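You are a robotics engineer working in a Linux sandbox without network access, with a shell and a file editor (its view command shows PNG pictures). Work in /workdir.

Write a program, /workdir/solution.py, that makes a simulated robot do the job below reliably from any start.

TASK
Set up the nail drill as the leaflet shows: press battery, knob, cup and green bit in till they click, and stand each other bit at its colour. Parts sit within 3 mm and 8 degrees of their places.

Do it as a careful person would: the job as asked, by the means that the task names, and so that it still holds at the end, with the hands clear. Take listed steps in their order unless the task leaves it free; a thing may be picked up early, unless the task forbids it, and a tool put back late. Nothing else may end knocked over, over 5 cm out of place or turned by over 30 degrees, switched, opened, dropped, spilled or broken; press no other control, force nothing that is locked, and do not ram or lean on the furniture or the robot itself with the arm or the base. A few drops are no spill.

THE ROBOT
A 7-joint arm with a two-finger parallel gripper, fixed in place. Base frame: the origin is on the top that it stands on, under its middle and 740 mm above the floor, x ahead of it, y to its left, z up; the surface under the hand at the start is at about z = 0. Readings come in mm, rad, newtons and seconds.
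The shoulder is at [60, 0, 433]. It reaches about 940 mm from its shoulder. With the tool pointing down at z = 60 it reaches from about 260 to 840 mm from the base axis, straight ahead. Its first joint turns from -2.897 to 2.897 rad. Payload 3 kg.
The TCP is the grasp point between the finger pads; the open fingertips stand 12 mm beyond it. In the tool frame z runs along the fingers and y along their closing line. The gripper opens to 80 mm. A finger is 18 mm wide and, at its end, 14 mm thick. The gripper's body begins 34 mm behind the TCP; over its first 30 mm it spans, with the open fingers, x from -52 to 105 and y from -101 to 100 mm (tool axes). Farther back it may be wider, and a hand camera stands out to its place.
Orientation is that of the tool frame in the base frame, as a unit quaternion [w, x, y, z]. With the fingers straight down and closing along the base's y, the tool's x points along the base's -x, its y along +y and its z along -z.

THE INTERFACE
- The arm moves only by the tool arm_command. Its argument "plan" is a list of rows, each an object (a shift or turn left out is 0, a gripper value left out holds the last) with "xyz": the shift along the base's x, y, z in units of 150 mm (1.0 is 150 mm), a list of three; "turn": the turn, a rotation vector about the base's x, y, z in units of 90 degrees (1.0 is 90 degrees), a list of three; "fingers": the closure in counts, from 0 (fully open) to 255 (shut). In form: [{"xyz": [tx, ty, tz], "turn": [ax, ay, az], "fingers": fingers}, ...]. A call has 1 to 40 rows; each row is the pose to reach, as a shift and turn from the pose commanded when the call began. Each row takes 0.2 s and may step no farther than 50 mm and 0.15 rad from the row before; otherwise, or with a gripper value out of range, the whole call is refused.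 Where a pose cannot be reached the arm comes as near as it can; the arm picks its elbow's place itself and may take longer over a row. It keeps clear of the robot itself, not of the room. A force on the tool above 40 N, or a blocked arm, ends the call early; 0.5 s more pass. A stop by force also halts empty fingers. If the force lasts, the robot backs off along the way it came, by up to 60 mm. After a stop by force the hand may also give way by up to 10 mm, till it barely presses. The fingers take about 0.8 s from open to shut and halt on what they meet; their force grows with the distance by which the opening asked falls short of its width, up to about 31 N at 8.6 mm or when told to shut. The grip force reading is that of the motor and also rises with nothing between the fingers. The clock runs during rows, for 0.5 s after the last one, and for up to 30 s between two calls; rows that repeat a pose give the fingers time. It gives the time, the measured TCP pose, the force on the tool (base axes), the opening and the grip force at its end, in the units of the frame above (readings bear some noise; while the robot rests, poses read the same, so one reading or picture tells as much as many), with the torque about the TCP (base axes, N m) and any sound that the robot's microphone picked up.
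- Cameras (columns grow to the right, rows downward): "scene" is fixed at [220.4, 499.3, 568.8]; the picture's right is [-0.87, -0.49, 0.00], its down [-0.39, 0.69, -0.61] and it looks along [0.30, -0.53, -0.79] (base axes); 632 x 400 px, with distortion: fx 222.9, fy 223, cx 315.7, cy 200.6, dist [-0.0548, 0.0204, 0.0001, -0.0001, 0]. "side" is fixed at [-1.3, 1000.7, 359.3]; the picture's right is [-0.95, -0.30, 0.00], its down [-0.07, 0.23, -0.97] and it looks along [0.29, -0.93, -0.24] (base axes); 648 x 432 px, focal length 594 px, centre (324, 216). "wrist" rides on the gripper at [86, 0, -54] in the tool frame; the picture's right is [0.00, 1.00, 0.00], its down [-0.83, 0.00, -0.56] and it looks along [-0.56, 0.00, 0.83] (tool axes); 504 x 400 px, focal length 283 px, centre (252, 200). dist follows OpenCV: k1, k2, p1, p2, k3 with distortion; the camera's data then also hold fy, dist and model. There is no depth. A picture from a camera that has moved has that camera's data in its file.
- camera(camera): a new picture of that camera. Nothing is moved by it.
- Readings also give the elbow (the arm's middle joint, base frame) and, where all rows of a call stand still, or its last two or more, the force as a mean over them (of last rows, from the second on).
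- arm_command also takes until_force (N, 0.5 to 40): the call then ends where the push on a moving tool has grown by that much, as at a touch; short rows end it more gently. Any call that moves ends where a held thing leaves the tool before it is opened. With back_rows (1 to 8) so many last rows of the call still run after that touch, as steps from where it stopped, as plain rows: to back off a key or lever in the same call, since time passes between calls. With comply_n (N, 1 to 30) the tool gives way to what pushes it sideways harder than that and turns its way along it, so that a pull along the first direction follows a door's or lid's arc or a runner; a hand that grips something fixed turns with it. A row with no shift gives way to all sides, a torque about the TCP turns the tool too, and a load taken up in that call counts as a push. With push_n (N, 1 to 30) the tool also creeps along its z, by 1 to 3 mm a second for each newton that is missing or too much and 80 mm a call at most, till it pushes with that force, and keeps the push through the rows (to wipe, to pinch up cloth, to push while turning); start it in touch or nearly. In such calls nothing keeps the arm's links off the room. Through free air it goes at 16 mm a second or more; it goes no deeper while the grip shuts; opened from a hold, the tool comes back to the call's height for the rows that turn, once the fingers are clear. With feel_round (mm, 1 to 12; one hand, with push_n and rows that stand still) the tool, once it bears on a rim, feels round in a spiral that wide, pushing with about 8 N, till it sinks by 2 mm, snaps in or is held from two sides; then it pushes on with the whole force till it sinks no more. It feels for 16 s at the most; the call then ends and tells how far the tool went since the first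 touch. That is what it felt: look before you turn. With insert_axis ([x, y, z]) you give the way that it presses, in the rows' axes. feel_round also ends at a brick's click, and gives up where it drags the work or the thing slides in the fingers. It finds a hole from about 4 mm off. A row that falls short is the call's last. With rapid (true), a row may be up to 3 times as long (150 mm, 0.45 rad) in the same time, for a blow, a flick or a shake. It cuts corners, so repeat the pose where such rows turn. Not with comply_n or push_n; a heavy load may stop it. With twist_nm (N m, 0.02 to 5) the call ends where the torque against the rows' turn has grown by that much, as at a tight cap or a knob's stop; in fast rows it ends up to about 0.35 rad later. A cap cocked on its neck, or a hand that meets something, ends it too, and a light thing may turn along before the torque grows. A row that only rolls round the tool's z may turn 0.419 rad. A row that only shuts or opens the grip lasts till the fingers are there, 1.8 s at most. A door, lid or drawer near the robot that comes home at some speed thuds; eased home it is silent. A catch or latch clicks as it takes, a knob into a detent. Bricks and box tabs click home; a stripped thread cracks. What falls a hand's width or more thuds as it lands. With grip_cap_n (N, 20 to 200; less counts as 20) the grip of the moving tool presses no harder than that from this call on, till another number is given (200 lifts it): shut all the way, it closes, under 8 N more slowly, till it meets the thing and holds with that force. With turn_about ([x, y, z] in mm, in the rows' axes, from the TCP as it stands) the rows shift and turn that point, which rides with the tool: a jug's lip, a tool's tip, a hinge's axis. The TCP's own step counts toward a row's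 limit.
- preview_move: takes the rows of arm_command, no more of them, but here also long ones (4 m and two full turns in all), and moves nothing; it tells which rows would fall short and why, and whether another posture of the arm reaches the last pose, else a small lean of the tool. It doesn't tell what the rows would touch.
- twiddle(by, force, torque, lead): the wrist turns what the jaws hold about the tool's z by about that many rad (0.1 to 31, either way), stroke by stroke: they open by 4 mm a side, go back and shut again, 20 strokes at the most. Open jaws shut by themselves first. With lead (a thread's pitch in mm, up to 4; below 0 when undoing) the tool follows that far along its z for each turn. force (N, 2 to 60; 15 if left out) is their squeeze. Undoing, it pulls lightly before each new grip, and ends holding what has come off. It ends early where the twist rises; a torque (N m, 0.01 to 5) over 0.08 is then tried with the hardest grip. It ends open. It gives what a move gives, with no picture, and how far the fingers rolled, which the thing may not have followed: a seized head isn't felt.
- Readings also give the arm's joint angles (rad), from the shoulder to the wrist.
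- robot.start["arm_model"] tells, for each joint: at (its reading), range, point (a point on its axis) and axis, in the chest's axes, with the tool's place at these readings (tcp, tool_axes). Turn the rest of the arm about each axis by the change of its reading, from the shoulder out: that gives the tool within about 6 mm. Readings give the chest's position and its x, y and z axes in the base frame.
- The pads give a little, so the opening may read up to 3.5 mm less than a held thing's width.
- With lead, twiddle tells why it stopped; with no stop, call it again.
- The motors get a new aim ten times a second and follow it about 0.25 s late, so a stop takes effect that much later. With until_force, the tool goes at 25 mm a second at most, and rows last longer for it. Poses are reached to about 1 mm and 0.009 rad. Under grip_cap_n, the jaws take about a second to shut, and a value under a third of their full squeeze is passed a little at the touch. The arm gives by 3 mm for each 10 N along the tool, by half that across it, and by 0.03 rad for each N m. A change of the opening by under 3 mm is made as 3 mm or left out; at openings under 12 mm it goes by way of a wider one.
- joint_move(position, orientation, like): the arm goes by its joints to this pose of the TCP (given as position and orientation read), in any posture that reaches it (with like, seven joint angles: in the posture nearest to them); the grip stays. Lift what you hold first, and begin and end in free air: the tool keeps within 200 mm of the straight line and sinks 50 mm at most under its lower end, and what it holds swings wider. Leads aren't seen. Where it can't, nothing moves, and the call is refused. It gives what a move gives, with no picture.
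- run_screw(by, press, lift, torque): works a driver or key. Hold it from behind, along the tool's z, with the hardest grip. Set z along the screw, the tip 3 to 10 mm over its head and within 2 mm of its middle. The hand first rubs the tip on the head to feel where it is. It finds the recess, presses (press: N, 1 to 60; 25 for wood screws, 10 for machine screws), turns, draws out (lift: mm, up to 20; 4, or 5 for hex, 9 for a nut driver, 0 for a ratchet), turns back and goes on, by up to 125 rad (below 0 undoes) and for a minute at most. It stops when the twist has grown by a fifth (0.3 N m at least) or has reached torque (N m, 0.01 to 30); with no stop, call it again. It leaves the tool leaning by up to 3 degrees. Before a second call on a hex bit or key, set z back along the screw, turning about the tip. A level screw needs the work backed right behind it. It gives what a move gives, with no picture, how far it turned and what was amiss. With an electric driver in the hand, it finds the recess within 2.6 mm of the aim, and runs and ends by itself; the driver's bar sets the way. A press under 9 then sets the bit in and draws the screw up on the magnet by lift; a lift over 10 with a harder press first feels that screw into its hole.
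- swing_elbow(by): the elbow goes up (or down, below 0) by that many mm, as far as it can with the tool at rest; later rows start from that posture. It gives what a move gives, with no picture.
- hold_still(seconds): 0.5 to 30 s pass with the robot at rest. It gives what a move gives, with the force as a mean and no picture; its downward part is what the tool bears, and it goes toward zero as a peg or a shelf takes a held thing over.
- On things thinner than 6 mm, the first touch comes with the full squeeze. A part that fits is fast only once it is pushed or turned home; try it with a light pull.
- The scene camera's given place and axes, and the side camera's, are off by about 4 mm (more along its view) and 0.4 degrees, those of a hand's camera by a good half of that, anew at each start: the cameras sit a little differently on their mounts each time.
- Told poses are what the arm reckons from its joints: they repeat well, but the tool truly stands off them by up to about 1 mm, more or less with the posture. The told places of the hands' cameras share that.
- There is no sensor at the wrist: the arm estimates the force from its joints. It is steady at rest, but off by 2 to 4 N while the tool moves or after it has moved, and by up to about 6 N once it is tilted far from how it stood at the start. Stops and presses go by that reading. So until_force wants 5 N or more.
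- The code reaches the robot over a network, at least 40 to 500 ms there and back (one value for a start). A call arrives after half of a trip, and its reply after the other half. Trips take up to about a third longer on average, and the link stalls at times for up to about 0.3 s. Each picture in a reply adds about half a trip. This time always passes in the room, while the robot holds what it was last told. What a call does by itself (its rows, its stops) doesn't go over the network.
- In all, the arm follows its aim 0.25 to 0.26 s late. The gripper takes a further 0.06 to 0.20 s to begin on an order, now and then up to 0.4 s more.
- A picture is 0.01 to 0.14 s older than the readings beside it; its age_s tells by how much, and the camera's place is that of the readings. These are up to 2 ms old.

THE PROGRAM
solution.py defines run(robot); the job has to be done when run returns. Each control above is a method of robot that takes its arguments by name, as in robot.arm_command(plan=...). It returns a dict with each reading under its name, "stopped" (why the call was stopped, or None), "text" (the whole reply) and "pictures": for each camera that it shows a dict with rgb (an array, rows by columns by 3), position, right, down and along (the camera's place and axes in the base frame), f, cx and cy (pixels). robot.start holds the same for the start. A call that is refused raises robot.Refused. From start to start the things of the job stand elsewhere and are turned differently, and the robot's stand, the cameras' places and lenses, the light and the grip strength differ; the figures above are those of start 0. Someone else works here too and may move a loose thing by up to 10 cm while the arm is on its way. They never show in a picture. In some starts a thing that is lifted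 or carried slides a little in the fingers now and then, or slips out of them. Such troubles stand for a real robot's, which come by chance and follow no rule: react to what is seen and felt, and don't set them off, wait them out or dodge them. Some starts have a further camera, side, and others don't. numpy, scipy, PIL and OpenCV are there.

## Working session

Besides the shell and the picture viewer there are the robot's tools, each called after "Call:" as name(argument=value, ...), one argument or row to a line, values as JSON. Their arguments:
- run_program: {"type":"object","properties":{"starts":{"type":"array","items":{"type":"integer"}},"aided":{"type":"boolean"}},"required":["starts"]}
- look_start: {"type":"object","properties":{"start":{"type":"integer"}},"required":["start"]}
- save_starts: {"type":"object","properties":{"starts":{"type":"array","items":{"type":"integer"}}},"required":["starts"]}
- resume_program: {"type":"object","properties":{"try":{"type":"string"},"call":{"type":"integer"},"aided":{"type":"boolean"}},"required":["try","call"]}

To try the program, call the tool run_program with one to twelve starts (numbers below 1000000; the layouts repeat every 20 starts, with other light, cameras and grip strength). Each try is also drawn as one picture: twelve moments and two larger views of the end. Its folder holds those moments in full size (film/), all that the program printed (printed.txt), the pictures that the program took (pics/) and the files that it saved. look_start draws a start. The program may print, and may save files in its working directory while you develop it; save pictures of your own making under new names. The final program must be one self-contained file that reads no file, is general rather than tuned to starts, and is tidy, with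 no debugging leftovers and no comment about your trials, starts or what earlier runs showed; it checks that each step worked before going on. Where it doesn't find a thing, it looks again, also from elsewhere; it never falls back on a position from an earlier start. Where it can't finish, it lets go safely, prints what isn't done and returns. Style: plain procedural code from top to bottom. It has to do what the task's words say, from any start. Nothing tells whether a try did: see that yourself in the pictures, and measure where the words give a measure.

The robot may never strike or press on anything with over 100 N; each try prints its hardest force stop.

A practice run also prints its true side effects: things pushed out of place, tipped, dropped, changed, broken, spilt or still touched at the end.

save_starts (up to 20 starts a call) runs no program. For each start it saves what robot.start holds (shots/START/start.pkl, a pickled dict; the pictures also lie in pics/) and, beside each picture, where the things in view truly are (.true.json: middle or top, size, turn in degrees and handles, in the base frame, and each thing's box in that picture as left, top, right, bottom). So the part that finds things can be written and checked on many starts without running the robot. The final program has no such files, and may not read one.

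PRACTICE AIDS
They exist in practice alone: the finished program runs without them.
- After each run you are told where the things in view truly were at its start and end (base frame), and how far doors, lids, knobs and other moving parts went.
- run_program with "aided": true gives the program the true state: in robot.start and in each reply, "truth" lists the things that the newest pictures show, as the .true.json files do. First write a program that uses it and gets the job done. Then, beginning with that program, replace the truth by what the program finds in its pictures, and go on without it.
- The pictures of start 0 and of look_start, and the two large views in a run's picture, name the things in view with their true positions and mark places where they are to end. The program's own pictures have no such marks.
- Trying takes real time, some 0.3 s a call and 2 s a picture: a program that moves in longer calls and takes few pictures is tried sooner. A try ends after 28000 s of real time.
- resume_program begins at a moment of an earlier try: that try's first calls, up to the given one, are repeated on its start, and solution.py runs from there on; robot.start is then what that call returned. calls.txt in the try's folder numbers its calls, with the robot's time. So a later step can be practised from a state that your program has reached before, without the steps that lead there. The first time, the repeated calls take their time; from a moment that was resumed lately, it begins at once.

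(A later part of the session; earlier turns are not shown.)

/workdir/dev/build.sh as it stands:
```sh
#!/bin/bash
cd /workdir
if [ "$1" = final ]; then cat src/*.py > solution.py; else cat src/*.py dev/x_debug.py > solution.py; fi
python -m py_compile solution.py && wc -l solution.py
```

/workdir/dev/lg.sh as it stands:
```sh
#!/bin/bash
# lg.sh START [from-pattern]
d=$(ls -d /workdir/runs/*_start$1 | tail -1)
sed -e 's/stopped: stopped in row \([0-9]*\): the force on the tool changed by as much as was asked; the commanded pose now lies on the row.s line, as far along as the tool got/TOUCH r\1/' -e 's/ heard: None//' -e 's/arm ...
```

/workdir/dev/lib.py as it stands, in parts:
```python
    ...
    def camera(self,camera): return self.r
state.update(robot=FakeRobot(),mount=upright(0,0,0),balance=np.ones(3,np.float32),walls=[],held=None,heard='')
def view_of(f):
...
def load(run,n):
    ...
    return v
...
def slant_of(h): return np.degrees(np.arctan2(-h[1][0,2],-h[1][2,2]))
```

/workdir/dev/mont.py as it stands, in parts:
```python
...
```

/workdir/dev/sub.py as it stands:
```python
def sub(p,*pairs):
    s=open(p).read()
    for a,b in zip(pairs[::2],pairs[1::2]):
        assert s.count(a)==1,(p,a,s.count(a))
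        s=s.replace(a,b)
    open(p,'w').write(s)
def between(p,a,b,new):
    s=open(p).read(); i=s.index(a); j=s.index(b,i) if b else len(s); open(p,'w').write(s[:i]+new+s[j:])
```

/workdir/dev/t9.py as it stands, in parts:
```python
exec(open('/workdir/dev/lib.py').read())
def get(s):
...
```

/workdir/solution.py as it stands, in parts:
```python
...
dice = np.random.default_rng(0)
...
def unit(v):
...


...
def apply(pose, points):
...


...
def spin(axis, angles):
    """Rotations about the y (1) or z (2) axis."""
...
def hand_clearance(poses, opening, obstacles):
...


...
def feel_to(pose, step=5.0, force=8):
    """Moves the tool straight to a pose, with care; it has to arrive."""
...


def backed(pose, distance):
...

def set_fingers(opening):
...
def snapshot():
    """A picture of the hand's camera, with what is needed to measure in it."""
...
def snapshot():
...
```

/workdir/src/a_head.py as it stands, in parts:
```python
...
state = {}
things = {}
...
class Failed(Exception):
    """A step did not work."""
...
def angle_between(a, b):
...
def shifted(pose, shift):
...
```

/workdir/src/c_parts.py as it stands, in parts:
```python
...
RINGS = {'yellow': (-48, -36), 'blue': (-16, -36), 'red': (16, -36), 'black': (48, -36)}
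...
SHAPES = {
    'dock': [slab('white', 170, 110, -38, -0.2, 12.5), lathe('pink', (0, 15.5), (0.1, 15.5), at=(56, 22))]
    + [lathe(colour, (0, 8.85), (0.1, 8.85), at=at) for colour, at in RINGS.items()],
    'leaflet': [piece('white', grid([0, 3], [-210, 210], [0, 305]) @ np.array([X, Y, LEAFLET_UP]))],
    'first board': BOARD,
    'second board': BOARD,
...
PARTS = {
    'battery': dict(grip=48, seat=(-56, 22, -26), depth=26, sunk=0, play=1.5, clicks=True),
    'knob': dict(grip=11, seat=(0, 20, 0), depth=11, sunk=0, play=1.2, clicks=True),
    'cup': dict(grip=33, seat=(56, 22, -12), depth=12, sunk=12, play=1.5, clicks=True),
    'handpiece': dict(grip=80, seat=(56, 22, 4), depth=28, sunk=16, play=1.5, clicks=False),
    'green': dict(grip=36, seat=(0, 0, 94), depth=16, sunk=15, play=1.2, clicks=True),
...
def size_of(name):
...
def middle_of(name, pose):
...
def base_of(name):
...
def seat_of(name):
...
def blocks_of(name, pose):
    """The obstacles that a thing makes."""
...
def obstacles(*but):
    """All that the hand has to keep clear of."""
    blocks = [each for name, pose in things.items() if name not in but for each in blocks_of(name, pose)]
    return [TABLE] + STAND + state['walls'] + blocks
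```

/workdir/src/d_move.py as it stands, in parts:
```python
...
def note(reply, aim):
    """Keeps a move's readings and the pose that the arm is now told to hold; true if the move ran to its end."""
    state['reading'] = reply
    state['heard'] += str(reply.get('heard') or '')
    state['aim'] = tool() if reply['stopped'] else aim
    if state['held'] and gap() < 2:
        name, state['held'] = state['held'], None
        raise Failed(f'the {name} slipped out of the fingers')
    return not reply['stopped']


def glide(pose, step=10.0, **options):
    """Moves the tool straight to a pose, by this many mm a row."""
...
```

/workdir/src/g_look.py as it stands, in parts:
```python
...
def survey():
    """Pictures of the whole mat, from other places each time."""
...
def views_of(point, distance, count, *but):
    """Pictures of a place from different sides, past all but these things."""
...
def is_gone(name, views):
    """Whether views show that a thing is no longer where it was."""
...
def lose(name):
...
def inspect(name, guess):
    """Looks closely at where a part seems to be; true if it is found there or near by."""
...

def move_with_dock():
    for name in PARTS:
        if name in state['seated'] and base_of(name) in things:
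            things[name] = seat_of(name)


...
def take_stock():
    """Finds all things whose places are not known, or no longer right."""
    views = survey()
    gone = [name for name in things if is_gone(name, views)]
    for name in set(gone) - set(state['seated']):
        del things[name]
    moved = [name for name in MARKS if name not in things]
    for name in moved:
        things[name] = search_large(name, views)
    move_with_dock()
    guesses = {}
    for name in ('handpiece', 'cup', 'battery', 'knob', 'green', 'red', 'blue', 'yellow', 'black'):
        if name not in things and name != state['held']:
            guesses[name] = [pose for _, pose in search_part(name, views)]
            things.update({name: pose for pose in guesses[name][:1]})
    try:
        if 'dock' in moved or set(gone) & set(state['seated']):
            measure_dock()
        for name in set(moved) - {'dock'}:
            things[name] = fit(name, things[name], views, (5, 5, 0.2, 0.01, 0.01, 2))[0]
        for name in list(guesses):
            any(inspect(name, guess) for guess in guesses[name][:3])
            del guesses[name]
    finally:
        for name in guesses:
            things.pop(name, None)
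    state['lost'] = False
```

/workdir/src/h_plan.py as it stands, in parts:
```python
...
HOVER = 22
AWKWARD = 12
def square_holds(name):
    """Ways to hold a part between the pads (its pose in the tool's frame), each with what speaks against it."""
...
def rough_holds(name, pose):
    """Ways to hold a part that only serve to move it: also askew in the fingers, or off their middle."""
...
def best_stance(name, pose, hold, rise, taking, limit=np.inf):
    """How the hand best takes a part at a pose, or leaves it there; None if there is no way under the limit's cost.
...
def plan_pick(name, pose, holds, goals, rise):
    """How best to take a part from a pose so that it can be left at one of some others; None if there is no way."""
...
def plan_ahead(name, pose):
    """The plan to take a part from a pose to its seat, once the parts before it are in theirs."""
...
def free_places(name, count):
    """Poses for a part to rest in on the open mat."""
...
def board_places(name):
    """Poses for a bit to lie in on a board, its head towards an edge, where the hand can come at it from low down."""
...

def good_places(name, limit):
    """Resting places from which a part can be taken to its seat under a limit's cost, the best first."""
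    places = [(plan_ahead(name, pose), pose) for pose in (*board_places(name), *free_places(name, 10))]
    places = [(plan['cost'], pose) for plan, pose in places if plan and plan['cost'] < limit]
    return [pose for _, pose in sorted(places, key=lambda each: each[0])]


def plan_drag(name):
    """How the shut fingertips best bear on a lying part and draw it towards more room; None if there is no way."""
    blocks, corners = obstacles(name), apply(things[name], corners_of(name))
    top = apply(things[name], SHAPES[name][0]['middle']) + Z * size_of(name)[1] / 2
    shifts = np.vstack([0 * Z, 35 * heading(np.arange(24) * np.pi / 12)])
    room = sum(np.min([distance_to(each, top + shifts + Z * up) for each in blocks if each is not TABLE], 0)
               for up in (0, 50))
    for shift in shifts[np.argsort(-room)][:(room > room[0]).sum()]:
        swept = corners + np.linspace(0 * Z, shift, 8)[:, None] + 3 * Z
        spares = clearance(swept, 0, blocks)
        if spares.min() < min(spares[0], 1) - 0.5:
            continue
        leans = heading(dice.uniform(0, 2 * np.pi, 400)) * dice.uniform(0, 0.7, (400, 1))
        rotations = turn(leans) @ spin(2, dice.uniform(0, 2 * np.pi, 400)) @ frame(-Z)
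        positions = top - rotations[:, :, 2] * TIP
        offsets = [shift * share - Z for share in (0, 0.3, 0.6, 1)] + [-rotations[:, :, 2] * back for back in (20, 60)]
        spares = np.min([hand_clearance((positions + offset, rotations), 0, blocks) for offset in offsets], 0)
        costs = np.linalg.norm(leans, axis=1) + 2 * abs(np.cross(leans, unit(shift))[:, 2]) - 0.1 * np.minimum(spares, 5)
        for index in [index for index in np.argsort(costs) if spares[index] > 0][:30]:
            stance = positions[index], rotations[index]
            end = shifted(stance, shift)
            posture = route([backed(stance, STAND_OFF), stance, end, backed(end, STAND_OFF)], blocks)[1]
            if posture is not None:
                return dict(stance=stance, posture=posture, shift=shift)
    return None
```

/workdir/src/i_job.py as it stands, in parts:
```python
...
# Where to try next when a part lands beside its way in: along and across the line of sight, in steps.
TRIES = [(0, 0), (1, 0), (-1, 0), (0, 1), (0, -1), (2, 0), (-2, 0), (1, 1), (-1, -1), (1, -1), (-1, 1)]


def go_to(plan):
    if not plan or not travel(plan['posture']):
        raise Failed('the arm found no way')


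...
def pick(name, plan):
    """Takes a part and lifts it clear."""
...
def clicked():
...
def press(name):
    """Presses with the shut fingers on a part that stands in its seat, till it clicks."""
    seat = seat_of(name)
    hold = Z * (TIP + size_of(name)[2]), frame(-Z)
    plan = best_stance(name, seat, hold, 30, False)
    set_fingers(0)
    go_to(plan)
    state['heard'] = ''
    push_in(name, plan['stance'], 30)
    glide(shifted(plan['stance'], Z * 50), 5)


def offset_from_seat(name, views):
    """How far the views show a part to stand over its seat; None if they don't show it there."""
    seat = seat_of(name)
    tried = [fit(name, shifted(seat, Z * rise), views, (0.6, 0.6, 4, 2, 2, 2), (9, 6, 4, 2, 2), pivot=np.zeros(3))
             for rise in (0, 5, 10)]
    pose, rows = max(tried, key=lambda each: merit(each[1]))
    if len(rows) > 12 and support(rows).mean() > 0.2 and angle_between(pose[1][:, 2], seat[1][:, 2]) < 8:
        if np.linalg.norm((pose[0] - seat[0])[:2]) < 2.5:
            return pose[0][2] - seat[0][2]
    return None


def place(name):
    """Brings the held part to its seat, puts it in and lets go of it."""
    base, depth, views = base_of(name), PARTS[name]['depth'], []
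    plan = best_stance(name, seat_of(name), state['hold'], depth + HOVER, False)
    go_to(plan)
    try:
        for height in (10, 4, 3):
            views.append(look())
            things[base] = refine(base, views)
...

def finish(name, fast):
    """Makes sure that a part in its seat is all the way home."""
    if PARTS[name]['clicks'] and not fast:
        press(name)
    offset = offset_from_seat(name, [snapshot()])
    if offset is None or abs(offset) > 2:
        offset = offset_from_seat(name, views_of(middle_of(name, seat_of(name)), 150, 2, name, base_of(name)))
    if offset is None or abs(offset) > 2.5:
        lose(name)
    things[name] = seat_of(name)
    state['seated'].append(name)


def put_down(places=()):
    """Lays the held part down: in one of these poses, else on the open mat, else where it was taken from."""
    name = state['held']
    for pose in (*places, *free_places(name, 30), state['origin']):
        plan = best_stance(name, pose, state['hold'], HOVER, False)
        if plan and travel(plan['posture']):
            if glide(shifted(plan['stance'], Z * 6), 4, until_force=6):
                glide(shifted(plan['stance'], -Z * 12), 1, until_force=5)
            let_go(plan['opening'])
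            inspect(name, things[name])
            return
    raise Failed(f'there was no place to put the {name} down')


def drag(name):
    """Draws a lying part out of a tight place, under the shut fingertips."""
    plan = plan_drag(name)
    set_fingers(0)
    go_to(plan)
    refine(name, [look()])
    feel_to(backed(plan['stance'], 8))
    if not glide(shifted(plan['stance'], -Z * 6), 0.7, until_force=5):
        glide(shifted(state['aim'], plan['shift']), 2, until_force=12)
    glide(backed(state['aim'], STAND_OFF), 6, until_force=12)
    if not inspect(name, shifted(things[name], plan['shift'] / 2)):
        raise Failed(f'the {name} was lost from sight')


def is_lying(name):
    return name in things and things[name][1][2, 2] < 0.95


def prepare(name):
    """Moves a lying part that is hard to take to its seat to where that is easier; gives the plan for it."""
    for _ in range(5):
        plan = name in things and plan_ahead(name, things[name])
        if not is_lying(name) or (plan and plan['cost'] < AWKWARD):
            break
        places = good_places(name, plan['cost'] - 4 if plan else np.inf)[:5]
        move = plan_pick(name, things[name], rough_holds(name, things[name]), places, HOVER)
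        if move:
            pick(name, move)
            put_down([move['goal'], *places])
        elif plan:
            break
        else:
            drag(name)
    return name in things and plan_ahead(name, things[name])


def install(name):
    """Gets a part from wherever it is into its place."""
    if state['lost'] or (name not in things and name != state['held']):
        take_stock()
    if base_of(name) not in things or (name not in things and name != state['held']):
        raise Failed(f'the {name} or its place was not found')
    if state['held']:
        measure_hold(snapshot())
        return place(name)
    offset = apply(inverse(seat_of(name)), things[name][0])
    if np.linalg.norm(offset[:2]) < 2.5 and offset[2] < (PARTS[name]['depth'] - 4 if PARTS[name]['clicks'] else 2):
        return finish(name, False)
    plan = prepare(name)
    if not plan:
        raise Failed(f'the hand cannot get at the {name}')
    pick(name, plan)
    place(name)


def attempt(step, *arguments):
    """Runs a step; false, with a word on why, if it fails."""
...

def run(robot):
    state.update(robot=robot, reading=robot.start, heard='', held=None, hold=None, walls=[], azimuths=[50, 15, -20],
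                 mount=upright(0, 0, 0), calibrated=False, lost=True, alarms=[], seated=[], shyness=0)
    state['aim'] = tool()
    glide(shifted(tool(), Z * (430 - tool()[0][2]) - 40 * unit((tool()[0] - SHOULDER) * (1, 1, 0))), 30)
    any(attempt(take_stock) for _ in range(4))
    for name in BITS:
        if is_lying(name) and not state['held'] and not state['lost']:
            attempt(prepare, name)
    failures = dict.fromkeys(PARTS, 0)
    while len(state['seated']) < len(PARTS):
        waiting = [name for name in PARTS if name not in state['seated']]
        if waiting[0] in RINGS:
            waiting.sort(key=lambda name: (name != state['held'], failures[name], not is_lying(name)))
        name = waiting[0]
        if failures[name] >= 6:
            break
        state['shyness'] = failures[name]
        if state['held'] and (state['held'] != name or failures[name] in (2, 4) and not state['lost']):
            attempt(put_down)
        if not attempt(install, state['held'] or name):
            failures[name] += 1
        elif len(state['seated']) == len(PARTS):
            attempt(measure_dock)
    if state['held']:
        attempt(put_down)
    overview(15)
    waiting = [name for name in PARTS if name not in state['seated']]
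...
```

```bash
cd /workdir; dev/lg.sh 217 "793s plan_drag" | grep -v "plan_pick.*False" | cut -c1-170 | head -40; echo -----; dev/lg.sh 230 "194s plan_drag" | grep -v "plan_pick.*False" | head -24 | cut -c1-170; grep -n "" runs/018_start230/calls.txt | sed -n 86,96p | cut -c1-250
```

```text
793s plan_drag blue v85 c396 [190.7 20.4 21.6] z [-0.4 0. -0.9] shift [17.5 30.3 0. ]
836s refine blue v86 c402 [149.9 26.7 10.7] err [0.3 -0.1 -0.2] tilt 99:101
840s call 404 TOUCH r15 F [-0.8, -1.2, 2.5] at [192.2, 20.8, 19.8] gap 0.0
875s inspect blue v88 c416 cpu6 (True, 'err [0.3 -0.2 -0. ] tilt 101:101')
875s drag blue v88 c416 cpu9 
875s plan_drag blue v88 c416 [189.8 21.7 21.7] z [-0.3 -0.1 -0.9] shift [17.5 30.3 0. ]
918s refine blue v89 c422 [150. 26.7 10.9] err [0.3 -0.3 -0.3] tilt 100:101
921s call 424 TOUCH r15 F [-0.9, -0.5, 3.1] at [190.9, 22.6, 20.9] gap 0.0
948s inspect blue v91 c433 cpu4 (True, 'err [0.3 -0.4 -0.1] tilt 101:101')
948s drag blue v91 c433 cpu6 
948s plan_drag blue v91 c433 [190.8 20.8 21.3] z [-0.4 -0. -0.9] shift [17.5 30.3 0. ]
988s REFUSED joint_move it found no way there; nothing moved
990s REFUSED joint_move it found no way there; nothing moved
991s REFUSED joint_move it found no way there; nothing moved
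1004s REFUSED joint_move it found no way there; nothing moved
1006s REFUSED joint_move it found no way there; nothing moved
1008s REFUSED joint_move it found no way there; nothing moved
1008s drag blue RAISED Failed('the arm found no way') v 91 call 459
1008s prepare blue RAISED Failed('the arm found no way') v 91 call 459
1008s plan_pick red v91 c459 cost 1.4 slant 15 skew -0 at [359.3 -42. 49.9] open 24 q [0.1 0.3 -0.2 2.8 0.3 0.3 -3.3] goal [322. 172.5 21.8]
1008s prepare red v91 c459 
1028s refine red v92 c465 [359.3 -42.3 4.9] err [-0.5 -0.4 -0.6] tilt 2:3
1032s refine red v93 c467 [358.8 -42.1 4.2] err [-1. -0.1 -1.3] tilt 2:3
1034s refine red v94 c469 [359.3 -42. 5.1] err [-0.1 -0.2 -0.4] tilt 1:3
1043s grasped grip@[0.3 0. 3.8] tip@[10.1 0. 43.6]
1043s measure_hold v95 c474 grip@[0.1 0.4 3.7] tip@[10.8 -0.3 43.3] slant 15.0 side 1.0 gap 8.9 err [0.3 -0.1 -0.4] tilt 2:3
1043s pick red v95 c474 
1049s REFUSED joint_move it found no way there; nothing moved
1056s refine dock v96 c480 [353.7 196.6 40. ] err [-0.3 0.6 -0. ] tilt 0:0
1056s measure_hold v96 c480 grip@[0.2 0.3 3.8] tip@[10.3 -0.3 43.5] slant 14.3 side 0.8 gap 8.9 err [-0.2 0.6 -0.3] tilt 1:1
1059s refine dock v97 c482 [353.6 196.6 40. ] err [-0.4 0.6 0. ] tilt 0:0
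1059s measure_hold v97 c482 grip@[0.4 0. 4. ] tip@[10.2 -0.7 43.8] slant 13.9 side 1.0 gap 8.9 err [0.1 0.6 0.4] tilt 0:2
1062s refine dock v98 c484 [353.5 196.6 40. ] err [-0.5 0.6 0. ] tilt 0:0
1062s measure_hold v98 c484 grip@[0.2 0.2 3.7] tip@[10.4 -0.4 43.4] slant 14.5 side 0.8 gap 8.9 err [-0.1 0.6 0.4] tilt 1:2
1066s call 487 TOUCH r15 F [1.4, -0.2, 0.6] at [321.9, 173.5, 66.9] gap 8.9
1072s push_in red v98 c489 True left [0.2 0.2 0.1] F [0.0, -1.6, 7.6] 
1072s offset_from_seat red v99 c490 0.049678555903931 err [-0.7 0.7 0.5] tilt 0:2
1079s offset_from_seat red v100 c494 2.4347787632523783 err [-0.7 0.7 -0.5] tilt 0:2
1100s offset_from_seat red v102 c503 -0.5132902694088912 err [-0.7 0.7 -0.5] tilt 0:2
1100s place red v102 c503 cpu9 
-----
194s plan_drag blue v30 c83 [139.1 -139.8 47.6] z [-0.2 0.5 -0.8] shift [33.8 9.1 0. ]
234s refine blue v31 c89 [150.9 -121.3 -0.3] err [0.8 0. -0.5] tilt 30:30
238s call 91 TOUCH r8 F [-1.4, -0.7, 0.6] at [140.2, -143.8, 51.9] gap 0.0
240s call 92 TOUCH r6 F [-1.5, -0.4, -0.5] at [148.2, -142.0, 52.6] gap 0.0
255s inspect blue v33 c98 cpu4 (True, 'err [0.9 -0. -0.8] tilt 101:101')
255s drag blue v33 c98 cpu6 
255s plan_drag blue v33 c98 [133.6 -147.1 40.4] z [-0.1 0.4 -0.9] shift [-9.1 -33.8 0. ]
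297s refine blue v34 c103 [156.4 -115.8 30.8] err [0.2 0.2 -1.3] tilt 102:101
301s call 105 TOUCH r13 F [-1.4, -1.0, -0.1] at [134.0, -149.1, 40.6] gap 0.0
326s inspect blue v36 c115 cpu5 (True, 'err [1.1 -0.5 -0.8] tilt 99:101')
326s drag blue v36 c115 cpu11 
326s plan_drag blue v36 c115 [134. -146.3 41.3] z [-0.2 0.3 -0.9] shift [9.1 -33.8 0. ]
363s refine blue v37 c119 [157. -117.5 30.1] err [0.1 -1. -0.8] tilt 99:101
367s call 121 TOUCH r14 F [0.7, -0.6, -0.3] at [135.0, -147.2, 42.0] gap 0.0
390s inspect blue v39 c130 cpu4 (True, 'err [1.7 -0.7 -0.5] tilt 102:101')
390s drag blue v39 c130 cpu8 
390s plan_drag blue v39 c130 [136.3 -146.4 40.1] z [-0.4 0.3 -0.9] shift [-9.1 -33.8 0. ]
429s refine blue v40 c135 [156.2 -118.3 33.4] err [0.7 -1.3 -0.2] tilt 106:101
433s call 137 TOUCH r11 F [1.1, -0.7, 0.2] at [138.8, -147.8, 42.6] gap 0.0
454s inspect blue v42 c145 cpu5 (True, 'err [0.5 -0.7 -0.6] tilt 102:101')
454s drag blue v42 c145 cpu8 
454s plan_drag blue v42 c145 [135. -149.1 39.4] z [-0.5 0.4 -0.8] shift [-17.5 -30.3 0. ]
491s refine blue v43 c149 [155.1 -118.8 31. ] err [0.5 -0.5 -0.8] tilt 102:101
494s call 151 TOUCH r10 F [1.1, -0.6, 1.8] at [137.9, -150.5, 41.5] gap 0.0
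86:86 232.1 s joint_move
87:87 233.3 s joint_move
88:88 234.4 s joint_move
89:89 234.7 s camera
90:90 238.0 s arm_command
91:91 240.3 s arm_command
92:92 242.4 s arm_command
93:93 245.5 s arm_command
94:94 248.8 s joint_move
95:95 251.2 s joint_move
96:96 251.5 s camera
```

```bash
cd /workdir; cat > /tmp/e4.py <<'E'
import sys; sys.path.insert(0,'/workdir/dev')
from sub import *
p='/workdir/src/i_job.py'
sub(p,"""        glide(shifted(state['aim'], plan['shift']), 2, until_force=12)
""","""        glide(shifted(state['aim'], -2.5 * Z), 1)
        glide(shifted(state['aim'], plan['shift']), 2, until_force=15)
""")
between(p,'def prepare(','def install(','''def prepare(name):
    """Gives the plan to take a part to its seat. A lying part is first moved, if that makes it much easier."""
    plan, places = plan_ahead(name, things[name]), []
    for _ in range(5):
        if not is_lying(name) or (plan and plan['cost'] < AWKWARD):
            break
        places = places or good_places(name)
        better = [pose for cost, pose in places if not plan or cost < plan['cost'] - 4][:5]
        move = better and plan_pick(name, things[name], rough_holds(name, things[name]), better, HOVER)
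        if move:
            pick(name, move)
            put_down([move['goal'], *better])
        elif better and not plan:
            drag(name)
        else:
            break
        if name not in things:
            raise Failed(f'the {name} was lost from sight')
        plan = plan_ahead(name, things[name])
    return plan


''')
sub(p,"""    if not inspect(name, shifted(things[name], plan['shift'] / 2)):
        raise Failed(f'the {name} was lost from sight')
""","""    inspect(name, shifted(things[name], plan['shift'] / 2))
""")
between('/workdir/src/h_plan.py','def good_places(','def plan_drag(','''def good_places(name):
    """Resting places from which a part can be taken to its seat, each with the cost of that, the best first."""
    places = [(plan_ahead(name, pose), pose) for pose in (*board_places(name), *free_places(name, 10))]
    return sorted([(plan['cost'], pose) for plan, pose in places if plan], key=lambda each: each[0])


''')
E
python /tmp/e4.py; dev/build.sh
```

```text
1672 solution.py
```

Call:
resume_program(
  try="018_start217",
  call=396,
  aided=true,
)

```text
start 217: the program ran to its end; ended at 2569 s after 609 calls; force stops 1, the hardest at 41 N; side effects: none; picture: runs/019_start217/film.png
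truly, at the start (base frame, mm): nail drill dock middle [353.0, 196.0, 26.0], turned -76.0 degrees; drill handpiece middle [318.0, 383.0, 59.0], turned 97.0 degrees; polishing bit middle [320.0, -123.0, 28.0], turned 90.0 degrees; polishing bit middle [173.0, 23.0, 7.0], turned 78.0 degrees; polishing bit middle [359.0, -42.0, 29.0], turned 90.0 degrees; polishing bit middle [299.0, 36.0, 5.0], turned -69.0 degrees; drill battery pack middle [190.0, 438.0, 49.0], turned -63.0 degrees; speed knob middle [224.0, 367.0, 29.0], turned 97.0 degrees; handpiece cup middle [304.0, 457.0, 30.0], turned 97.0 degrees; polishing bit middle [235.0, -122.0, 30.0], turned 90.0 degrees; nail drill leaflet middle [559.0, 118.0, 133.0], turned -86.0 degrees; nail drill parts board middle [280.0, -82.0, 10.0], turned -90.0 degrees
truly, at the end (base frame, mm): nail drill dock middle [369.0, 159.0, 26.0], turned -101.0 degrees; drill handpiece middle [439.0, 11.0, 11.0], turned -179.0 degrees; polishing bit middle [320.0, -123.0, 28.0], turned 90.0 degrees; polishing bit middle [176.0, 33.0, 7.0], turned 99.0 degrees; polishing bit middle [359.0, -42.0, 29.0], turned 90.0 degrees; polishing bit middle [325.0, 118.0, 44.0], turned 6.0 degrees; drill battery pack middle [402.0, 209.0, 52.0], turned -101.0 degrees; speed knob middle [389.0, 155.0, 49.0], turned -158.0 degrees; handpiece cup middle [451.0, 75.0, 15.0], turned 169.0 degrees; polishing bit middle [428.0, -51.0, 6.0], turned 157.0 degrees; nail drill leaflet middle [559.0, 118.0, 133.0], turned -86.0 degrees; nail drill parts board middle [280.0, -82.0, 10.0], turned -90.0 degrees
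Trouble: the dock is not where it was.
Trouble: the hand was held up on its way.
Trouble: the battery or its place was not found.
Trouble: the battery or its place was not found.
Trouble: the battery or its place was not found.
Trouble: the battery or its place was not found.
Trouble: the battery or its place was not found.
Trouble: the battery or its place was not found.
Not done: battery, knob, cup, handpiece, green, black, red, blue, yellow
cpu 637 pictures 188
```

```bash
cd /workdir; dev/lg.sh 217 | grep -v "plan_pick.*False" | cut -c1-170 | head -75
```

```text
921s survey v5 c14 [50, 15, -20, -55, 85]
979s refine dock v11 c29 [353.9 197.1 41.3] err [-15.1 38.1 1.3] tilt 0:0
979s measure_dock RAISED Failed('the dock is not where it was') v 11 call 29
979s take_stock RAISED Failed('the dock is not where it was') v 11 call 29
997s survey v16 c40 [50, 15, -20, -55, 85]
1039s joint_move call 47 stopped: None heard: pop F [0.3, -1.3, -0.2] at [404.1, 149.3, 143.6] gap 0.0
1057s refine dock v22 c56 [369.1 158.7 39.6] err [0.1 -0.3 -0.4] tilt 0:0
1057s measure_dock v22 c56 cpu4 [-1.7 -0.6 2.2] err [0.1 -0.3 -0.4] tilt 0:0
1069s inspect battery v24 c62 cpu5 (False, array([392.8, 171.6, 55.6]))
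1084s inspect battery v26 c68 cpu5 (False, array([312. , 336.3, 15.4]))
1104s inspect knob v28 c76 cpu5 (False, array([318.6, 100.8, 33.5]))
1122s inspect knob v30 c82 cpu7 (False, array([392.5, 98. , 44.4]))
1138s inspect knob v32 c88 cpu6 (False, array([343.6, 228.3, 35.6]))
1158s inspect red v34 c96 (True, 'err [-0.3 0.2 -0.6] tilt 2:3')
1175s inspect blue v36 c104 cpu4 (True, 'err [-0. -0.5 -0.1] tilt 101:101')
1191s inspect yellow v38 c111 cpu4 (True, 'err [0.4 -0.3 -0.3] tilt 2:3')
1206s inspect black v40 c118 cpu4 (False, array([193.8, 317.3, 21.5]))
1231s inspect black v42 c127 cpu4 (False, array([285.9, -166.6, 21.8]))
1248s inspect black v44 c135 cpu5 (False, array([370.3, -164.8, 23.2]))
1248s take_stock v44 c135 cpu86 
1248s plan_drag blue v44 c135 [189.5 23.4 21.4] z [-0.3 -0.2 -0.9] shift [17.5 30.3 0. ]
1291s refine blue v45 c141 [149.4 26.4 11. ] err [-0.3 -0.3 -0.3] tilt 100:101
1295s call 143 TOUCH r17 F [-0.3, 0.1, 2.7] at [191.3, 23.7, 20.7] gap 0.0
1324s inspect blue v47 c154 (True, 'err [0.6 -0.7 -0.4] tilt 101:101')
1324s drag blue v47 c154 cpu5 
1324s plan_drag blue v47 c154 [190.3 26. 21.4] z [-0.3 -0.1 -0.9] shift [24.7 24.7 0. ]
1337s refine blue v48 c159 [152. 37.4 11.3] err [0.2 -0.6 -0.4] tilt 101:101
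1341s call 161 TOUCH r16 F [-0.4, -1.4, 2.2] at [191.7, 26.3, 21.1] gap 0.0
1370s inspect blue v50 c172 (True, 'err [-0. -0.6 -0.4] tilt 99:101')
1370s drag blue v50 c172 cpu6 
1370s plan_drag blue v50 c172 [194.4 25.4 20.3] z [-0.6 0.1 -0.8] shift [17.5 30.3 0. ]
1381s refine blue v51 c176 [154.1 42.4 9.6] err [-0.5 -0.7 -1.3] tilt 99:101
1384s drag blue RAISED Failed('the hand was held up on its way') v 51 call 177
1384s prepare blue RAISED Failed('the hand was held up on its way') v 51 call 177
1403s survey v56 c189 [50, 15, -20, -55, 85]
1450s inspect cup v58 c196 cpu4 (True, 'err [-0.1 -0.7 -0.3] tilt 91:91')
1464s inspect battery v60 c202 cpu6 (False, array([368.8, 57.6, 12.3]))
1482s inspect battery v62 c208 cpu5 (False, array([409.1, 170. , 56.9]))
1503s inspect battery v64 c215 cpu7 (False, array([537.2, -135.9, 16.9]))
1525s inspect knob v66 c222 cpu8 (False, array([407.4, -35.7, 17.6]))
1544s inspect knob v68 c228 cpu7 (False, array([323.9, 96.4, 38.7]))
1562s inspect knob v70 c235 cpu7 (False, array([387.8, 83.3, 39.9]))
1578s inspect green v72 c241 cpu5 (True, 'err [-1.3 -0.3 2.2] tilt 103:94')
1594s inspect black v74 c248 cpu5 (False, array([192.2, 321.4, 15.6]))
1613s inspect black v76 c257 cpu5 (False, array([193.5, 320.2, 16.5]))
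1632s inspect black v78 c264 cpu5 (False, array([209.2, 321. , 16.5]))
1632s take_stock v78 c264 cpu94 
1651s survey v83 c275 [50, 15, -20, -55, 85]
1696s inspect battery v87 c285 cpu7 (False, array([392.9, 169.5, 58.4]))
1714s inspect knob v89 c292 cpu7 (False, array([411.3, -34.6, 9.8]))
1728s REFUSED joint_move it found no way there; nothing moved
1730s REFUSED joint_move it found no way there; nothing moved
1739s inspect knob v91 c303 cpu5 (False, array([317.9, 98.3, 53. ]))
1761s inspect knob v93 c312 cpu7 (False, array([393.6, 87.3, 29.9]))
1780s inspect black v95 c319 cpu5 (False, array([193.6, 318.7, 18.7]))
1794s inspect black v97 c325 cpu6 (False, array([422.3, 122.1, 33.6]))
1810s inspect black v99 c332 cpu5 (False, array([372. , 340.9, 20.6]))
1810s take_stock v99 c332 cpu68 
1831s survey v104 c343 [50, 15, -20, -55, 85]
1862s inspect battery v106 c348 cpu4 (False, array([396. , 170.1, 57.3]))
1875s inspect battery v108 c353 cpu4 (False, array([420.7, 76. , 53. ]))
1893s inspect knob v110 c360 cpu6 (False, array([411.3, -34. , 13.5]))
1909s inspect knob v112 c367 cpu7 (False, array([389.7, 82.7, 44.5]))
1930s inspect knob v114 c375 cpu5 (False, array([316.8, 99.3, 52.4]))
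1942s inspect black v116 c380 cpu4 (False, array([191.5, 318.7, 17.7]))
1965s inspect black v118 c390 cpu5 (False, array([275.5, -165.7, 19.1]))
1980s inspect black v120 c397 cpu4 (False, array([280.2, -165.9, 17. ]))
1980s take_stock v120 c397 cpu62 
1999s survey v125 c409 [50, 15, -20, -55, 85]
2033s inspect battery v127 c415 cpu5 (False, array([395. , 169.7, 56.5]))
2052s inspect battery v129 c422 cpu5 (False, array([313.9, 335.1, 16.5]))
2070s inspect knob v131 c430 cpu7 (False, array([317.7, 98.6, 52.6]))
2093s inspect knob v133 c437 cpu7 (False, array([412. , -35.8, 6.4]))
2110s inspect knob v135 c444 cpu7 (False, array([389.7, 84.2, 41.8]))
2129s inspect black v137 c452 cpu5 (False, array([192.9, 319.2, 17.7]))
```

```bash
cd /workdir; cat > /tmp/e5.py <<'E'
import sys; sys.path.insert(0,'/workdir/dev')
from sub import *
sub('/workdir/src/c_parts.py',"""    blocks = [each for name, pose in things.items() if name not in but for each in blocks_of(name, pose)]
""","""    poses = [*things.items(), *((name, seat_of(name)) for name in state['doubted'] if base_of(name) in things)]
    blocks = [each for name, pose in poses if name not in but for each in blocks_of(name, pose)]
""")
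g='/workdir/src/g_look.py'; p='/workdir/src/i_job.py'
s=open(p).read(); a=s.index('def offset_from_seat('); b=s.index('def place('); off=s[a:b]; open(p,'w').write(s[:a]+s[b:])
sub(g,"def move_with_dock():",off+'''def inspect_seat(name):
    """Looks closely at a part's seat; true if the part is in it, if only part of the way."""
    if base_of(name) not in things:
        return False
    offset = offset_from_seat(name, views_of(middle_of(name, seat_of(name)), 150, 2, name, base_of(name)))
    if offset is not None:
        things[name] = shifted(seat_of(name), Z * offset)
    return offset is not None


def move_with_dock():''',
"""    views = survey()
    gone =""","""    state['doubted'] = [name for name in state['brought'] if name not in things and name != state['held']]
    views = survey()
    gone =""",
"""        for name in list(guesses):
            any(inspect(name, guess) for guess in guesses[name][:3])
            del guesses[name]
""","""        for name in list(guesses):
            things.pop(name, None)
            if not (name in state['doubted'] and inspect_seat(name)):
                any(inspect(name, guess) for guess in guesses[name][:3])
            del guesses[name]
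""",
"    state['lost'] = False\n","    state['lost'], state['doubted'] = False, []\n")
between(p,'def finish(','def put_down(','''def finish(name, fast):
    """Makes sure that a part in its seat is all the way home."""
    if PARTS[name]['clicks'] and not fast:
        fast = press(name)
    things[name], view = seat_of(name), snapshot()
    offset = offset_from_seat(name, [view])
    if is_gone(name, [view]) if fast else offset is None or abs(offset) > 2:
        if not inspect_seat(name) or abs(things[name][0] - seat_of(name)[0]).max() > 2.5:
            lose(name)
    things[name] = seat_of(name)
    state['seated'].append(name)


''')
sub(p,"""    glide(shifted(plan['stance'], Z * 50), 5)
""","""    glide(shifted(plan['stance'], Z * 50), 5)
    return clicked()
""","stands in its seat, till it clicks.","stands in its seat; true if it clicks.",
"""    go_to(plan)
    try:
        for height""","""    go_to(plan)
    state['brought'].add(name)
    try:
        for height""",
"alarms=[], seated=[], shyness=0)","alarms=[], seated=[], shyness=0,\n                 brought=set(), doubted=[])",
"        elif better and not plan:\n","        elif better and not plan and state['shyness']:\n",
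"""    plan = plan_drag(name)
    set_fingers(0)
""","""    plan = plan_drag(name)
    set_fingers(size_of(name)[1] / 2)
""","under the shut fingertips.","in the groove between the fingertips.",
"""    feel_to(backed(plan['stance'], 8))
    if not glide(shifted(plan['stance'], -Z * 6), 0.7, until_force=5):
""","""    if glide(shifted(plan['stance'], Z * 8), until_force=8) and not glide(shifted(plan['stance'], -Z * 7), 0.7, until_force=5):
""")
h='/workdir/src/h_plan.py'
sub(h,"How the shut fingertips best","How the fingertips best",
"hand_clearance((positions + offset, rotations), 0, blocks)","hand_clearance((positions + offset, rotations), width / 2, blocks)",
"    top = apply(things[name], SHAPES[name][0]['middle']) + Z * size_of(name)[1] / 2\n","    width = size_of(name)[1]\n    top = apply(things[name], Z * PARTS[name]['grip']) + Z * width / 2\n",
"costs = np.linalg.norm(leans, axis=1) + 2 * abs(np.cross(leans, unit(shift))[:, 2]) - 0.1 * np.minimum(spares, 5)",
"costs = np.linalg.norm(leans, axis=1) + 4 * abs(rotations[:, 2, 1]) - 2 * abs(rotations[:, :, 1] @ unit(shift))",
"offsets = [shift * share - Z for","offsets = [shift * share - 2 * Z for",
"dice.uniform(0, 2 * np.pi, 400)) * dice.uniform(0, 0.7, (400, 1))","dice.uniform(0, 2 * np.pi, 1500)) * dice.uniform(0, 0.9, (1500, 1))",
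"spin(2, dice.uniform(0, 2 * np.pi, 400))","spin(2, dice.uniform(0, 2 * np.pi, 1500))")
sub('/workdir/dev/lib.py',"walls=[],held=None,heard='')","walls=[],held=None,heard='',doubted=[],brought=set())")
E
python /tmp/e5.py; cat > dev/resume.sh <<'E'
#!/bin/bash
# resume.sh RUNDIR N [python statements]: debug build that starts with the state saved with picture N
cd /workdir; dev/build.sh
python - "$1" "$2" "${3:-pass}" <<'P' >> solution.py
import sys,pickle,base64,zlib
v,t,st,r,T=pickle.load(open(f'/workdir/runs/{sys.argv[1]}/v{int(sys.argv[2]):03d}.pkl','rb'))
st.pop('aim')
print(f'''
import base64,zlib
_ts=take_stock
def take_stock():
    global take_stock
    take_stock=_ts
    t,st=pickle.loads(zlib.decompress(base64.b64decode({base64.b64encode(zlib.compress(pickle.dumps((t,st))))!r})))
    things.update(t); state.update(st); state['lost']=False
    {sys.argv[3]}
''')
P
python -m py_compile solution.py
E
chmod +x dev/resume.sh; grep -n "v85\|v86" runs/018_start217/log.txt | grep -v plan_pick | head; dev/resume.sh 018_start217 86 "state['seated']+=['red','yellow']; things['red']=seat_of('red'); things['yellow']=seat_of('yellow')"; grep "place yellow" runs/018_start217/log.txt
```

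```text
210:793s offset_from_seat black v85 c396 cpu0 -0.6096748750578627 err [-0.6 -0.6 -0.2] tilt 0:0
211:793s place black v85 c396 cpu5 
232:793s plan_drag blue v85 c396 cpu1 [190.7  20.4  21.6] z [-0.4  0.  -0.9] shift [17.5 30.3  0. ]
233:836s refine blue v86 c402 cpu0 [149.9  26.7  10.7] err [ 0.3 -0.1 -0.2] tilt 99:101
1689 solution.py
1183s place yellow v111 c555 cpu4 
```

```bash
cd /workdir; dev/resume.sh 018_start217 111 "state['seated']=[n for n in state['seated'] if n not in ('knob','yellow')]; things.pop('knob'); things.pop('yellow',0); state['brought']={'knob','yellow'}; state['lost']=True; state['held']=None"; sed -n 555p runs/018_start217/calls.txt
```

```text
1689 solution.py
555 1451.8 s arm_command
```

Call:
resume_program(
  try="018_start217",
  call=555,
  aided=true,
)

```text
start 217: the program ran to its end; ended at 1546 s after 43 calls; force stops 0; side effects: none; picture: runs/020_start217/film.png
truly, at the start (base frame, mm): nail drill dock middle [353.0, 196.0, 26.0], turned -76.0 degrees; drill handpiece middle [318.0, 383.0, 59.0], turned 97.0 degrees; polishing bit middle [320.0, -123.0, 28.0], turned 90.0 degrees; polishing bit middle [173.0, 23.0, 7.0], turned 78.0 degrees; polishing bit middle [359.0, -42.0, 29.0], turned 90.0 degrees; polishing bit middle [299.0, 36.0, 5.0], turned -69.0 degrees; drill battery pack middle [190.0, 438.0, 49.0], turned -63.0 degrees; speed knob middle [224.0, 367.0, 29.0], turned 97.0 degrees; handpiece cup middle [304.0, 457.0, 30.0], turned 97.0 degrees; polishing bit middle [235.0, -122.0, 30.0], turned 90.0 degrees; nail drill leaflet middle [559.0, 118.0, 133.0], turned -86.0 degrees; nail drill parts board middle [280.0, -82.0, 10.0], turned -90.0 degrees
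truly, at the end (base frame, mm): nail drill dock middle [354.0, 196.0, 26.0], turned -77.0 degrees; drill handpiece middle [388.0, 147.0, 99.0], turned 0.0 degrees; polishing bit middle [308.0, 235.0, 45.0], turned 52.0 degrees; polishing bit middle [173.0, 23.0, 7.0], turned 78.0 degrees; polishing bit middle [323.0, 172.0, 46.0], turned -156.0 degrees; polishing bit middle [330.0, 141.0, 44.0], turned 28.0 degrees; drill battery pack middle [362.0, 256.0, 51.0], turned -77.0 degrees; speed knob middle [373.0, 201.0, 49.0], turned -135.0 degrees; handpiece cup middle [388.0, 147.0, 50.0], turned 97.0 degrees; polishing bit middle [388.0, 147.0, 163.0], turned 142.0 degrees; nail drill leaflet middle [559.0, 118.0, 133.0], turned -86.0 degrees; nail drill parts board middle [280.0, -82.0, 10.0], turned -90.0 degrees
Trouble: the hand cannot get at the blue.
Trouble: the hand cannot get at the blue.
Trouble: the hand cannot get at the blue.
Trouble: the hand cannot get at the blue.
Trouble: the hand cannot get at the blue.
Trouble: the hand cannot get at the blue.
Not done: blue
cpu 282 pictures 12
```

```bash
cd /workdir; dev/lg.sh 217 | grep -v "plan_pick.*False" | cut -c1-170 | head -30; python - <<'E'
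import pickle,glob
for run in ('020_start217','019_start217'):
    for n in (1,2,3,4,5,8):
        v,t,st,r,T=pickle.load(open(f'/workdir/runs/{run}/v{n:03d}.pkl','rb'))
        print(run,n,r['time_s'],T.get('battery',{}).get('centre'))
for n in (42,43,50,60,85,100,111,120,127):
    v,t,st,r,T=pickle.load(open(f'/workdir/runs/018_start217/v{n:03d}.pkl','rb'))
    print(n,r['time_s'],T.get('battery',{}).get('centre'))
E
ls runs/020_start217 | head -30; head -c 600 runs/020_start217/calls.txt
```

```text
1416s survey v5 c12 [50, 15, -20, -55, 85]
1440s offset_from_seat knob v7 c17 0.04365049097663132 err [-0.3 -0.2 -0.1] tilt 0:0
1447s offset_from_seat yellow v9 c21 -0.4842257751748207 err [-0.9 -0.5 -0.4] tilt 0:2
1447s take_stock v9 c21 cpu17 
1458s call 26 TOUCH r21 F [-2.0, -0.6, 0.5] at [373.0, 201.0, 70.5] gap 0.0
1478s push_in knob v9 c38 True left [1.4 0.6 0.4] F [-6.5, -4.8, 34.4] 
1481s press knob v9 c39 
1481s offset_from_seat knob v10 c40 -0.30764547626558425 err [-0.3 -0.2 -0.1] tilt 0:0
1481s prepare blue v10 c40 cpu40 
1481s offset_from_seat yellow v11 c41 0.19055472366930104 err [-0.9 -0.5 -0.4] tilt 0:2
1481s prepare blue v11 c41 cpu51 
1481s prepare blue v11 c41 cpu43 
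1481s prepare blue v11 c41 cpu37 
1481s prepare blue v11 c41 cpu42 
1481s prepare blue v11 c41 cpu49 
020_start217 1 1405.5 [362.0, 256.0, 51.0]
020_start217 2 1408.3 [362.0, 256.0, 51.0]
020_start217 3 1411.0 [362.0, 256.0, 51.0]
020_start217 4 1413.8 [362.0, 256.0, 51.0]
020_start217 5 1416.4 [362.0, 256.0, 51.0]
020_start217 8 1443.1 [362.0, 256.0, 51.0]
019_start217 1 903.0 [362.0, 256.0, 51.0]
019_start217 2 905.6 [362.0, 256.0, 51.0]
019_start217 3 908.3 [362.0, 256.0, 51.0]
019_start217 4 913.1 [362.0, 256.0, 51.0]
019_start217 5 920.6 [362.0, 256.0, 51.0]
019_start217 8 965.3 [362.0, 256.0, 51.0]
42 393.6 [362.0, 256.0, 74.0]
43 431.0 [362.0, 256.0, 44.0]
50 491.1 [362.0, 256.0, 44.0]
60 591.9 [362.0, 256.0, 44.0]
85 792.9 [362.0, 256.0, 44.0]
100 1078.6 [362.0, 256.0, 44.0]
111 1182.6 [362.0, 256.0, 44.0]
120 1544.0 [362.0, 256.0, 44.0]
127 1817.4 [362.0, 256.0, 44.0]
calls.txt
film
film.png
log.txt
pics
printed.txt
solution.py
v001.pkl
v002.pkl
v003.pkl
v004.pkl
v005.pkl
v006.pkl
v007.pkl
v008.pkl
v009.pkl
v010.pkl
v011.pkl
v012.pkl
1 1.7 s arm_command
2 3.8 s joint_move
3 4.2 s camera
4 6.5 s joint_move
5 6.8 s camera
6 9.1 s joint_move
7 9.5 s camera
8 12.5 s joint_move
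9 13.7 s joint_move
10 14.1 s camera
11 17.4 s joint_move
12 19.9 s joint_move
13 22.4 s joint_move
14 22.8 s camera
15 55.7 s joint_move
16 56.1 s camera
17 59.7 s joint_move
18 62.6 s joint_move
19 63.0 s camera
20 66.2 s joint_move
21 66.5 s camera
22 70.0 s joint_move
23 70.4 s camera
24 73.9 s joint_move
25 76.7 s joint_move
26 77.1 s camera
27 80.2 s joint_move
28 80.6 s camera
29 86.1 s joint_move
30 87.5 s joint_move
31 87.8 s camera
32 91.0 s jo
```

```bash
cd /workdir; cat > dev/t17.py <<'E'
from lib import *
load('/workdir/runs/018_start217',111); state.update(doubted=[],shyness=0,held=None)
things['yellow']=seat_of('yellow')
for label,drop in (('all',[]),('no neighbours',['red','yellow'])):
    for d in drop: things.pop(d)
    t=time.time(); r=[]
    for c,h in square_holds('blue'):
        p=best_stance('blue',seat_of('blue'),h,40,False)
        if p: r.append((round(slant_of(h)),round(p['cost'])))
    print(label,r,time.time()-t)
for k in range(2):
  for pose in board_places('blue'):
    t=time.time(); r=[]
    for c,h in square_holds('blue'):
        if -70<slant_of(h)<55:
            p=best_stance('blue',pose,h,8,True)
            if p: r.append((round(slant_of(h)),round(p['cost'])))
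    print(pose[0].round(),pose[1][:,2],r,round(time.time()-t,1))
E
cd dev; python t17.py
```

```text
all [(-53, 8), (-45, 7), (-38, 4), (-30, 3), (-22, 3), (-15, 2), (-7, 2), (0, 2), (7, 2), (15, 2), (22, 3), (30, 3), (38, 4)] 4.402531623840332
no neighbours [(-53, 4), (-45, 3), (-38, 3), (-30, 3), (-22, 3), (-15, 2), (-7, 2), (0, 2), (7, 2), (15, 2), (22, 3), (30, 3), (38, 3), (45, 4), (53, 3)] 5.3298020362854
[297. -62.  32.] [-0.47  0.86 -0.17] [] 0.1
[ 300. -104.   32.] [-0.55 -0.82 -0.17] [(-68, 4), (-60, 4), (45, 4), (53, 4)] 0.4
[ 223. -102.   32.] [-0.83  0.53 -0.17] [] 0.1
[332. -93.  32.] [ 0.94  0.3  -0.17] [] 0.1
[236. 385.  31.] [ 0.65 -0.74 -0.17] [(53, 5)] 0.2
[256. 426.  31.] [-0.25  0.95 -0.17] [(-68, 4), (-60, 4), (53, 4)] 0.3
[304. 428.  31.] [ 0.96 -0.2  -0.17] [(-68, 4), (-60, 4)] 0.3
[204. 401.  31.] [-0.98 -0.08 -0.17] [(-68, 5), (-60, 4), (45, 4), (53, 5)] 0.3
[262. -62.  32.] [ 0.47  0.87 -0.17] [(-68, 4)] 0.6
[ 268. -100.   32.] [ 0.32 -0.93 -0.17] [(-68, 4), (-60, 4), (53, 4)] 0.4
[ 225. -100.   32.] [-0.87  0.47 -0.17] [] 0.1
[330. -88.  32.] [ 0.97  0.15 -0.17] [] 0.4
[250. 393.  31.] [ 0.28 -0.95 -0.17] [(53, 5)] 0.2
[234. 427.  31.] [ 0.35  0.92 -0.17] [(-68, 4), (-60, 4), (45, 5), (53, 4)] 0.3
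[305. 429.  31.] [ 0.95 -0.24 -0.17] [(-68, 4), (-60, 4)] 0.4
[196. 421.  31.] [-0.77 -0.61 -0.17] [(-68, 5), (-60, 5), (45, 5), (53, 5)] 0.4
```

```bash
cd /workdir; cat > /tmp/e6.py <<'E'
import sys; sys.path.insert(0,'/workdir/dev')
from sub import *
p='/workdir/src/i_job.py'
sub(p,"""def is_lying(name):
    return name in things and things[name][1][2, 2] < 0.95
""","""def is_lying(name, degrees=18):
    return name in things and angle_between(things[name][1][:, 2], Z) > degrees
""",
"elif better and not plan and state['shyness']:","elif better and not plan and (is_lying(name, 60) or state['shyness'] > 1):",
"""        waiting = [name for name in PARTS if name not in state['seated']]
        if waiting[0] in RINGS:
            waiting.sort(key=lambda name: (name != state['held'], failures[name], not is_lying(name)))
        name = waiting[0]
""","""        if state['lost']:
            attempt(take_stock)
        name = next_part(failures)
""",
"def run(robot):",'''def next_part(failures):
    """The part whose turn it is. Of the loose bits, those that lie flat need the most room on the dock and go first."""
    waiting = [name for name in PARTS if name not in state['seated']]
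    if waiting[0] not in RINGS:
        return waiting[0]
    return min(waiting, key=lambda name: (name != state['held'], failures[name] >= PATIENCE,
                                          failures[name] - 3 * is_lying(name, 60), is_lying(name)))


def run(robot):''',
"if failures[name] >= 6:","if failures[name] >= PATIENCE:",
"(-1, 1)]\n","(-1, 1)]\nPATIENCE = 7\n",
"    if is_gone(name, [view]) if fast else offset is None or abs(offset) > 2:\n",
"    if (is_gone(name, [view]) or (offset or 0) > 4) if fast else (offset is None or abs(offset) > 2):\n")
sub('/workdir/src/d_move.py',"        name, state['held'] = state['held'], None\n","        name, state['held'], state['lost'] = state['held'], None, True\n")
E
python /tmp/e6.py; dev/build.sh
```

```text
1698 solution.py
```

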